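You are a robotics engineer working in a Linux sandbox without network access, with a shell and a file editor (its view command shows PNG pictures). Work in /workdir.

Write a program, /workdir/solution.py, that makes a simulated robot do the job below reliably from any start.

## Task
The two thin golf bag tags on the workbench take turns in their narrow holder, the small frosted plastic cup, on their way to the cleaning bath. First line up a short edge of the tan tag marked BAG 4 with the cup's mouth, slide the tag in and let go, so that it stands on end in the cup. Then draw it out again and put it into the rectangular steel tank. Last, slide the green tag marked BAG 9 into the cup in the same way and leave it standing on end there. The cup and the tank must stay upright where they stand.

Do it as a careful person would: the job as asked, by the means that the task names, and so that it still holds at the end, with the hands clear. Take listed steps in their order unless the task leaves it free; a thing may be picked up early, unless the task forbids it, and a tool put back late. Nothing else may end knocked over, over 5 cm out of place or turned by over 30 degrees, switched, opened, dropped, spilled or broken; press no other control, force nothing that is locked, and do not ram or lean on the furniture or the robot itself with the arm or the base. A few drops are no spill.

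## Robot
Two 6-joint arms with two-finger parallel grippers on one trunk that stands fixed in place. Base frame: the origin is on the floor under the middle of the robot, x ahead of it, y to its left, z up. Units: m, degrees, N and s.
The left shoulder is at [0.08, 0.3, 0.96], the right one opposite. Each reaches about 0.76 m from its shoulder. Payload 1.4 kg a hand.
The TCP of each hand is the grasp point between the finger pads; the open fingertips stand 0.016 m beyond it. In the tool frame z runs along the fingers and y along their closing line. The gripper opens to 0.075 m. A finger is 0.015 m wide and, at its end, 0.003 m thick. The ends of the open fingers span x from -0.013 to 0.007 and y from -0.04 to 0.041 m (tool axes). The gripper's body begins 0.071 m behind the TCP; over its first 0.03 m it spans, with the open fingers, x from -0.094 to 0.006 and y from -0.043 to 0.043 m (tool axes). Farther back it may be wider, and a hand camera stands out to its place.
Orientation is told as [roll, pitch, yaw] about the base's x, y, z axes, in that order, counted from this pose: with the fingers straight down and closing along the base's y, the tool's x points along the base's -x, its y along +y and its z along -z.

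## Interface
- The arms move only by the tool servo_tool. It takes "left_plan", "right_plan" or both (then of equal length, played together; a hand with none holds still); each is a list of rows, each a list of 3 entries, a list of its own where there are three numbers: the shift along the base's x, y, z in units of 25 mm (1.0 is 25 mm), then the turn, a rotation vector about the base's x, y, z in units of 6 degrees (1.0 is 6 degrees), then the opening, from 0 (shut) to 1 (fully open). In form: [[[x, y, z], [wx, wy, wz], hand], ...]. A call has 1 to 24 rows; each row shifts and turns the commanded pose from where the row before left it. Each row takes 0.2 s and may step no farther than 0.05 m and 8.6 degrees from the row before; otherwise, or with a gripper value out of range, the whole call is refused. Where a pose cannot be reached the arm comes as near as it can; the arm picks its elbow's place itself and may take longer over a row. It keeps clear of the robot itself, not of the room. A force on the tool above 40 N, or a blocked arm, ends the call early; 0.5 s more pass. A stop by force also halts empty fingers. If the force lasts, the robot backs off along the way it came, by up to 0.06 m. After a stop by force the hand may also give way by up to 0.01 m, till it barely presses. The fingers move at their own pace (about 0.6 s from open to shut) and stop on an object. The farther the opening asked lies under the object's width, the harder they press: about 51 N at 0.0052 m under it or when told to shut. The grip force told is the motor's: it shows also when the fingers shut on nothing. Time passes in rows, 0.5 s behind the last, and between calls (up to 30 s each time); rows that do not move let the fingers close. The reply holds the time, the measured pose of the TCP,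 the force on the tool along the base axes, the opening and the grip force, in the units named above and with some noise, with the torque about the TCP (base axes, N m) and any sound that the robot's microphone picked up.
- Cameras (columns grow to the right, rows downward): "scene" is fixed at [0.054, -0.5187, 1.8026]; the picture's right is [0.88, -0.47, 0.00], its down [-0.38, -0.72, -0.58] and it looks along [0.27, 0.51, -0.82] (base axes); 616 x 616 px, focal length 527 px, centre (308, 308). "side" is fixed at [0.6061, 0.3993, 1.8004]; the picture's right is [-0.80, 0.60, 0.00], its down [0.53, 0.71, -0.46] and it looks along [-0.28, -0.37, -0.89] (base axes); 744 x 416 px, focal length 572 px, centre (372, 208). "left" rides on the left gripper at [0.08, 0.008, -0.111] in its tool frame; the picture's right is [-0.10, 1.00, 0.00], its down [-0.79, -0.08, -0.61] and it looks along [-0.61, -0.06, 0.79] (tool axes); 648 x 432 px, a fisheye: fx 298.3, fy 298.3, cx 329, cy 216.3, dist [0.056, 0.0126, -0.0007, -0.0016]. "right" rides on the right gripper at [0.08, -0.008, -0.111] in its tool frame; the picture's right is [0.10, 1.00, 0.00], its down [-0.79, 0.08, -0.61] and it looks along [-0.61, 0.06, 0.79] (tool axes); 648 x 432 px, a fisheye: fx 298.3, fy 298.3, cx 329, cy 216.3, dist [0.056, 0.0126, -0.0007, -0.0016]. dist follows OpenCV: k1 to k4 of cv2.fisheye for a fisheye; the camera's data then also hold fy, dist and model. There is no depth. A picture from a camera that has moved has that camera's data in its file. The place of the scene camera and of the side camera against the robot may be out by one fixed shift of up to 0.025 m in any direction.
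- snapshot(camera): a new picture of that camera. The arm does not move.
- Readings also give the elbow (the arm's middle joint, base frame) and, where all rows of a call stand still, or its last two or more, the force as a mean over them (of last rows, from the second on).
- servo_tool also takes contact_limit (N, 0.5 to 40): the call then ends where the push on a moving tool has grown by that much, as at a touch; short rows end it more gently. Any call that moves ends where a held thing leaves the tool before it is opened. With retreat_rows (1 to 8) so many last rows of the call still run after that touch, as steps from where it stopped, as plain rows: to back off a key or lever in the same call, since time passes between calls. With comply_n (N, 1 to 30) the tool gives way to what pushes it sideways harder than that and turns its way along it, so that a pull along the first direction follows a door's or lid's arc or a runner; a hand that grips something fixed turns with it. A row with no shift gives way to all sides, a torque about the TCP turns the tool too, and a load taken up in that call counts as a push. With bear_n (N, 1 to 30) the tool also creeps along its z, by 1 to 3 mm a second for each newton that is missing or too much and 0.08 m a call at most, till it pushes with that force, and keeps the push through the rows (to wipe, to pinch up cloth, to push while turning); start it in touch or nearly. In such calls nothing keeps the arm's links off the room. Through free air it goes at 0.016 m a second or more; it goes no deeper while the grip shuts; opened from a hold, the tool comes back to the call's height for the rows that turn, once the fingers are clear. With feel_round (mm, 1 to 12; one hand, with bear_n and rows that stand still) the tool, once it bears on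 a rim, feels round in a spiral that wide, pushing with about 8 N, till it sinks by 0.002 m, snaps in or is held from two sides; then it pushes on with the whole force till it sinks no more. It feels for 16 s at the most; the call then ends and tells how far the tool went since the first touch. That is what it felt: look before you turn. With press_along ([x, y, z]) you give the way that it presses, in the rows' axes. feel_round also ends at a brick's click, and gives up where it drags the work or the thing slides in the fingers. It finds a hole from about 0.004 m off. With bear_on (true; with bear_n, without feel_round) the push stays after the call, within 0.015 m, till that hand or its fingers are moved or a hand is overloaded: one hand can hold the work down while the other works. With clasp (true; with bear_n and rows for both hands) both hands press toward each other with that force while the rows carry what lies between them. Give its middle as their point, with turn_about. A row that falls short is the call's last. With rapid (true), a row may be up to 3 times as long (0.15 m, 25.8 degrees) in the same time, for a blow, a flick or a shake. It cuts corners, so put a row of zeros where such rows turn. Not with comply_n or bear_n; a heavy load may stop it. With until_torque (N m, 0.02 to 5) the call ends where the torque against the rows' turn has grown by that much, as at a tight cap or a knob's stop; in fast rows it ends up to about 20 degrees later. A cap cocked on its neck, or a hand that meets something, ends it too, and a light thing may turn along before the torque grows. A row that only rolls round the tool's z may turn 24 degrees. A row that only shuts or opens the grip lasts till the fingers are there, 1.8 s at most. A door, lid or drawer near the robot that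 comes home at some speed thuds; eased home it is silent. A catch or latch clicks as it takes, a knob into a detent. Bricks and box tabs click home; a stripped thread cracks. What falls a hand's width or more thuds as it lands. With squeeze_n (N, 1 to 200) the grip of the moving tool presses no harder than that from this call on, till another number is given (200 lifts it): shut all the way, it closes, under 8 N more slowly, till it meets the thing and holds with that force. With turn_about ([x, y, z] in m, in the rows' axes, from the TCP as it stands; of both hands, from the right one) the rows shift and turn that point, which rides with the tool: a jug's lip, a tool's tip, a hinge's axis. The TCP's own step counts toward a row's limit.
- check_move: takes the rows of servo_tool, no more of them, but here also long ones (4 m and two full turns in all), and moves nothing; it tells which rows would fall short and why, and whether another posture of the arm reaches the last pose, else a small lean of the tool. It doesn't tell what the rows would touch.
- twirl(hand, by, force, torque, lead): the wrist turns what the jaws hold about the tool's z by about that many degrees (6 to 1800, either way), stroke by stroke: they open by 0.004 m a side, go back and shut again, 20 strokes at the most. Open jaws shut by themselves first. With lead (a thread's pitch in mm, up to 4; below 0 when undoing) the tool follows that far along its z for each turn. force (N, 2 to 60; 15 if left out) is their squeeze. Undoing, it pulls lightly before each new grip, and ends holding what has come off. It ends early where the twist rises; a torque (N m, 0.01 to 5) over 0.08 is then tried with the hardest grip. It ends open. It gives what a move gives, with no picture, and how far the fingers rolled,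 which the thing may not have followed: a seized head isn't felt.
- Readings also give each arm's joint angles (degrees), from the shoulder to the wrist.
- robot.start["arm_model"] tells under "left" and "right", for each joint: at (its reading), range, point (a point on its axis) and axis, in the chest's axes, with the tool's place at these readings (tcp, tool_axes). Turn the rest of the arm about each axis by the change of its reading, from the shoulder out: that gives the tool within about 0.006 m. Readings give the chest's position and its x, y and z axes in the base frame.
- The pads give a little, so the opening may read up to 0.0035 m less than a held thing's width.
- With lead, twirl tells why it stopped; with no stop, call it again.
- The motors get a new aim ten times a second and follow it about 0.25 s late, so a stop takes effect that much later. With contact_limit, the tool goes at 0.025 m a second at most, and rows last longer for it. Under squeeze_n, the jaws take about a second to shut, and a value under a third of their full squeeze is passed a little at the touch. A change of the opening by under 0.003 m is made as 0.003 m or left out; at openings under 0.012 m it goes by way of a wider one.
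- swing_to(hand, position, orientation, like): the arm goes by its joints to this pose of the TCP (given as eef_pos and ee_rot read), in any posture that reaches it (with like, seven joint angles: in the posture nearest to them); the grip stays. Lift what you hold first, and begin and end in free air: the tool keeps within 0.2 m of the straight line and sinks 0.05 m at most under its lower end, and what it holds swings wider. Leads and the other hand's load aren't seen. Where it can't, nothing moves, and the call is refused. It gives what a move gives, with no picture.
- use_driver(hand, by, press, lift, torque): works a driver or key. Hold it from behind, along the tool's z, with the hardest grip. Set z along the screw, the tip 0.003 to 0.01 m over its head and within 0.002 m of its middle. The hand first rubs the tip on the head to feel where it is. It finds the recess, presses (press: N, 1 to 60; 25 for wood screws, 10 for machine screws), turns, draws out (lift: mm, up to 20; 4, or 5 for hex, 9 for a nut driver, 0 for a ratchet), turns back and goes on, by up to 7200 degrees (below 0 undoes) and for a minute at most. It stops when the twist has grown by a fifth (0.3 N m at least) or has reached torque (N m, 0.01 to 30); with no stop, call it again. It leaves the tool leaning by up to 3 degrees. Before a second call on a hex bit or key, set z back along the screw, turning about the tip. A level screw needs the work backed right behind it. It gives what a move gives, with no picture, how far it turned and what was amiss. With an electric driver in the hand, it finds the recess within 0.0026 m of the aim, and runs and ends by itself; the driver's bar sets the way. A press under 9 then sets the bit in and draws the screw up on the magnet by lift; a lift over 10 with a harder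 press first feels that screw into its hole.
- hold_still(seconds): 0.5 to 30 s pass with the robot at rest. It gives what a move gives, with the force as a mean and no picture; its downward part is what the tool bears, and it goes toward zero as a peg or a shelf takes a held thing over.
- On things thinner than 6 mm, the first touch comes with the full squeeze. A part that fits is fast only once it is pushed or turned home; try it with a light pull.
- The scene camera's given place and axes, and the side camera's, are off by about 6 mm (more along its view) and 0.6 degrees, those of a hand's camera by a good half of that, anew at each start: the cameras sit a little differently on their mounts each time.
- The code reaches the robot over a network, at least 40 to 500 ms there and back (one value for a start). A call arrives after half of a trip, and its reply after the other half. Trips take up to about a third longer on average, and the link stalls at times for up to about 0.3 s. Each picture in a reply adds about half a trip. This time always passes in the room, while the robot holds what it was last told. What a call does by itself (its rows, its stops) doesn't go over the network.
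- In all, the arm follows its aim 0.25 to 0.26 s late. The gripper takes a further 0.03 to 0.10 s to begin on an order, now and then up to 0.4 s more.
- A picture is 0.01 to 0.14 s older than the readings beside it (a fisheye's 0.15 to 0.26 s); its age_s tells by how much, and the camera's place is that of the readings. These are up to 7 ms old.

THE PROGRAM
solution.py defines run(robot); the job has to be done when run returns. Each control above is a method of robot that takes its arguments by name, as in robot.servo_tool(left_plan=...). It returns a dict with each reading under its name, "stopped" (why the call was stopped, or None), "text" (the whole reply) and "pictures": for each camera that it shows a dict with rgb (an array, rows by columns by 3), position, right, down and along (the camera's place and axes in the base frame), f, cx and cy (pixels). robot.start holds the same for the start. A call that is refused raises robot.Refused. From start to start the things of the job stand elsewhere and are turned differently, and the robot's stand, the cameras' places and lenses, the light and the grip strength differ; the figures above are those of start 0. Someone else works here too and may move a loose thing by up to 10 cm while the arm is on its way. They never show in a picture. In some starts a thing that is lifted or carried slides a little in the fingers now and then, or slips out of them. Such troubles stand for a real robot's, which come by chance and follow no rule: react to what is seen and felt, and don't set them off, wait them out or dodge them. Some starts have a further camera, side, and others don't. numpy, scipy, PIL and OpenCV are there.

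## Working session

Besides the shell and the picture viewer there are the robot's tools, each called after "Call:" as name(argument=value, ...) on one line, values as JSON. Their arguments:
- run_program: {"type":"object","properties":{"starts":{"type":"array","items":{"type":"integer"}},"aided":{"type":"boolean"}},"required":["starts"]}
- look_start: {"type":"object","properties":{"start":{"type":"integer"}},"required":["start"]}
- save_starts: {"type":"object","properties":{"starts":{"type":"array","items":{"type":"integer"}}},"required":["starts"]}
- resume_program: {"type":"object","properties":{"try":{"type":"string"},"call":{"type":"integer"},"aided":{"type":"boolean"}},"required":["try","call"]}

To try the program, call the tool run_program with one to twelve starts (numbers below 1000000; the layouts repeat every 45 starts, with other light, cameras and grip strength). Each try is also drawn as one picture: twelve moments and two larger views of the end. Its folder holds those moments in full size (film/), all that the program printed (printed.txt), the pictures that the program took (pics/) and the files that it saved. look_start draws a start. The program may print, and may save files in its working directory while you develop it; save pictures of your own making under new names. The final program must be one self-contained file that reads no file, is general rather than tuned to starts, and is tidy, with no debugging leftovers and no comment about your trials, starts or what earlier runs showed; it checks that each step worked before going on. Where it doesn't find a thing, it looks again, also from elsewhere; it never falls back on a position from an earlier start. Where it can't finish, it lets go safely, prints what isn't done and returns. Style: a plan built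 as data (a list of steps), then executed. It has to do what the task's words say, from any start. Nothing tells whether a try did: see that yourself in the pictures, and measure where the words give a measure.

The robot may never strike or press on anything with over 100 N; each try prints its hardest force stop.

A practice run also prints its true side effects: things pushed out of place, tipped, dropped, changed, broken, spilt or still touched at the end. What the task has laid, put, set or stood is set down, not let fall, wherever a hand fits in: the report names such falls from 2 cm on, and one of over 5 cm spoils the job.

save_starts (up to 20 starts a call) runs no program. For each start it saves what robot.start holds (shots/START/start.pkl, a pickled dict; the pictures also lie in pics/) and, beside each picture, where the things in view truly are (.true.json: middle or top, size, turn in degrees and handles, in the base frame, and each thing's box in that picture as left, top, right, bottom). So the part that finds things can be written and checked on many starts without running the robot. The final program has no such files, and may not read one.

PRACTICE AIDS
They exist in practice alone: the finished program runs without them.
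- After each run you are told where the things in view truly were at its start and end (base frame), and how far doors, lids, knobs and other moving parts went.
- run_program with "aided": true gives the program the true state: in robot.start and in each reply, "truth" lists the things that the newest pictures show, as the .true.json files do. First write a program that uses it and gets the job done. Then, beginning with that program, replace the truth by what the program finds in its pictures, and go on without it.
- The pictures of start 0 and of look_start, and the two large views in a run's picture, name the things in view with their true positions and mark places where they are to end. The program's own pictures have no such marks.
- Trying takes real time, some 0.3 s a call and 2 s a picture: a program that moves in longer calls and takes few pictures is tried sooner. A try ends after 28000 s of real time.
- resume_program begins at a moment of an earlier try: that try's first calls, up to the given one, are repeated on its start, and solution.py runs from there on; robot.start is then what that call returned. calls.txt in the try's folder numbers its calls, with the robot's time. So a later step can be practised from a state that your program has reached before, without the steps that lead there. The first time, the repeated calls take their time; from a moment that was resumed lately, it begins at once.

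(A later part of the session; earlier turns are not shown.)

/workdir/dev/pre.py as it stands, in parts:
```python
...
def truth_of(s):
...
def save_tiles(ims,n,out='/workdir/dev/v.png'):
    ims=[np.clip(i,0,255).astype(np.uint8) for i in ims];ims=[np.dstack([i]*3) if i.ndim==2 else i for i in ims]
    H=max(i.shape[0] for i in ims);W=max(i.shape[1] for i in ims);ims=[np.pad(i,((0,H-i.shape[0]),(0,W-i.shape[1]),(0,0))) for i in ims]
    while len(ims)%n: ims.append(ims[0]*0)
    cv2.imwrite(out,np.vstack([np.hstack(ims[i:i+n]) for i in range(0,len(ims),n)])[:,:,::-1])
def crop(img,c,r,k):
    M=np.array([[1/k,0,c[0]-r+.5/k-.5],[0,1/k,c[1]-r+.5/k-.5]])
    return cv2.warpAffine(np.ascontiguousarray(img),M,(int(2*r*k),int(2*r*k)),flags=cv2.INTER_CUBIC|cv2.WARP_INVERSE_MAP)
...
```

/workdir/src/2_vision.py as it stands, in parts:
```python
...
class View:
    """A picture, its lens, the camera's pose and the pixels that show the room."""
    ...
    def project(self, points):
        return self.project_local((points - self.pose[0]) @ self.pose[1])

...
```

View /workdir/dev/v.png

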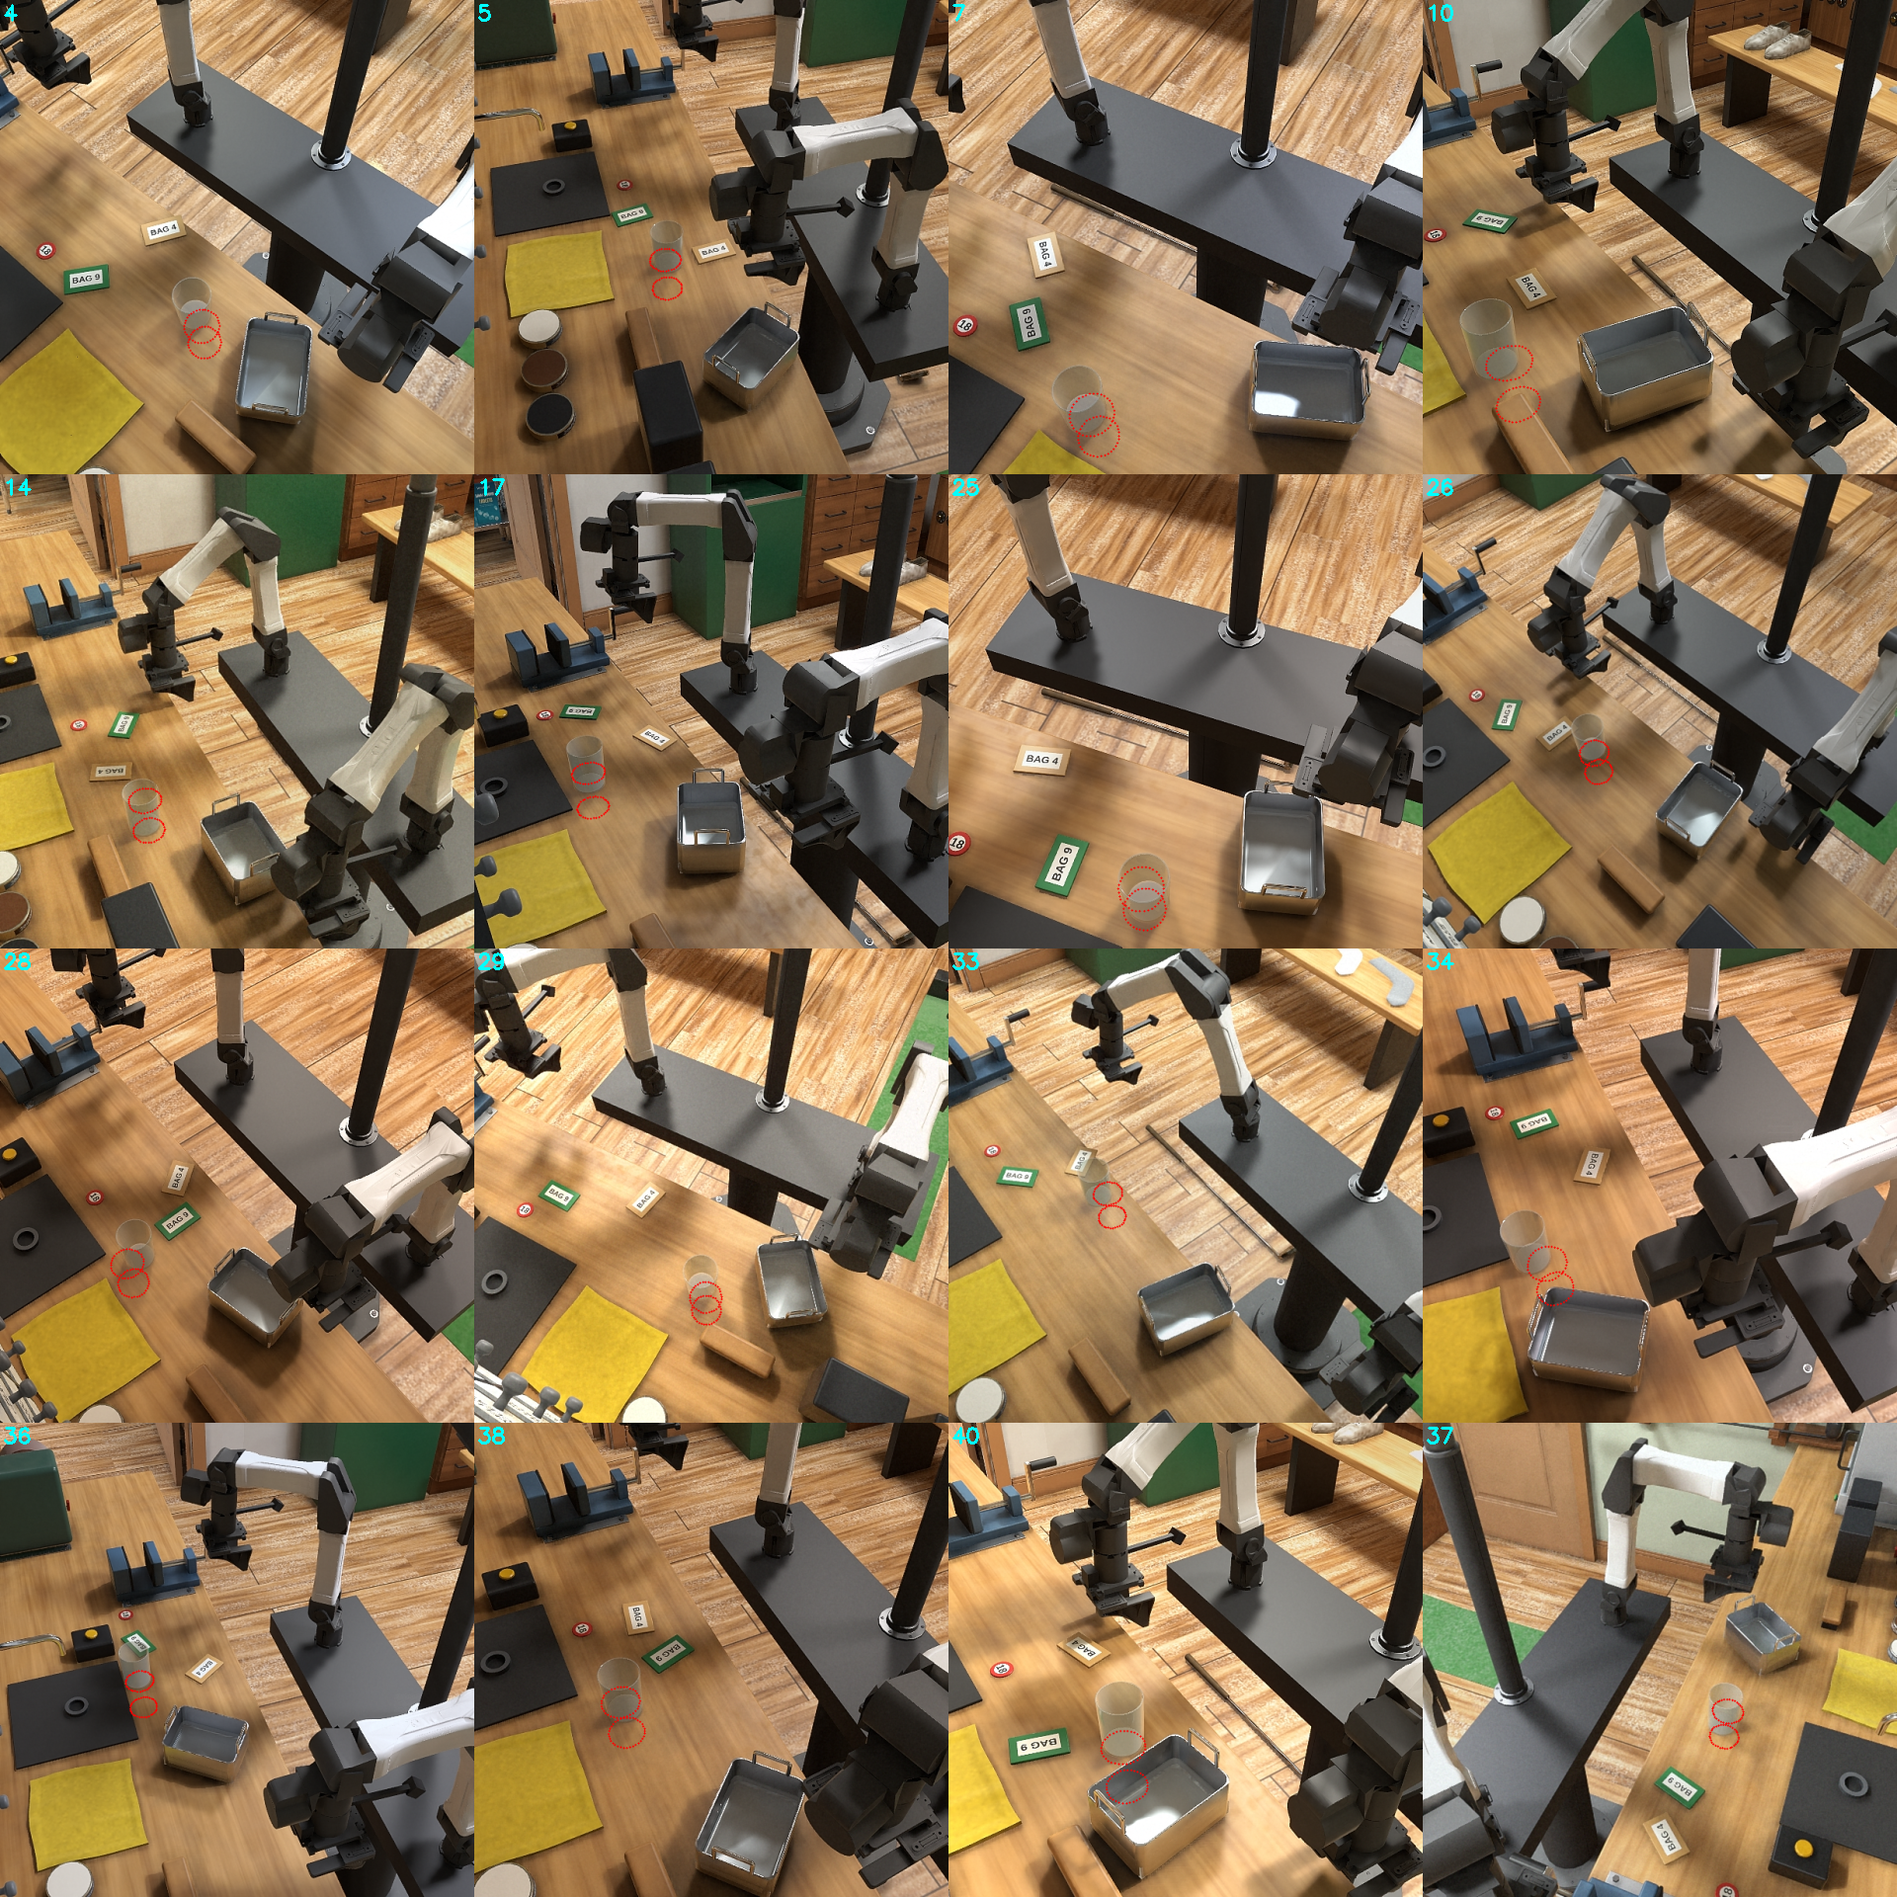

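```bash
cd /workdir; cat > dev/t13.py <<'E'
exec(open('dev/pre.py').read())
ims=[]
for s,c in [(4,'scene'),(5,'scene'),(7,'scene'),(10,'scene'),(14,'scene'),(25,'scene'),(29,'scene'),(33,'scene'),(34,'scene'),(38,'scene'),(8,'side'),(44,'side')]:
    st,T=truth_of(s)
    v=View(st['pictures'][c]);u=v.project(T['cup'][0]+.04*Z)
    g2=100*np.log((v.blue+8)/(v.red+8))
    a=crop(v.veil,u,60,2.6);b=crop(g2,u,60,2.6)
    ims+=[crop(v.picture['rgb'],u,60,2.6),(a-np.median(a))*4+80,(b-np.median(b))*4+80]
    print(s,np.median(a),np.median(b))
save_tiles(ims,6)
E
python3 dev/t13.py
```

```text
4 12.354802 -53.296295
5 -0.8485083 -65.50675
7 14.714604 -50.52484
10 5.6753592 -58.102264
14 -12.378013 -78.71445
25 7.92088 -57.874233
29 0.0736825 -65.71858
33 20.003445 -48.308743
34 -5.87869 -71.165535
38 -6.322247 -72.31926
8 3.3940132 -60.45475
44 13.067319 -52.962418
```

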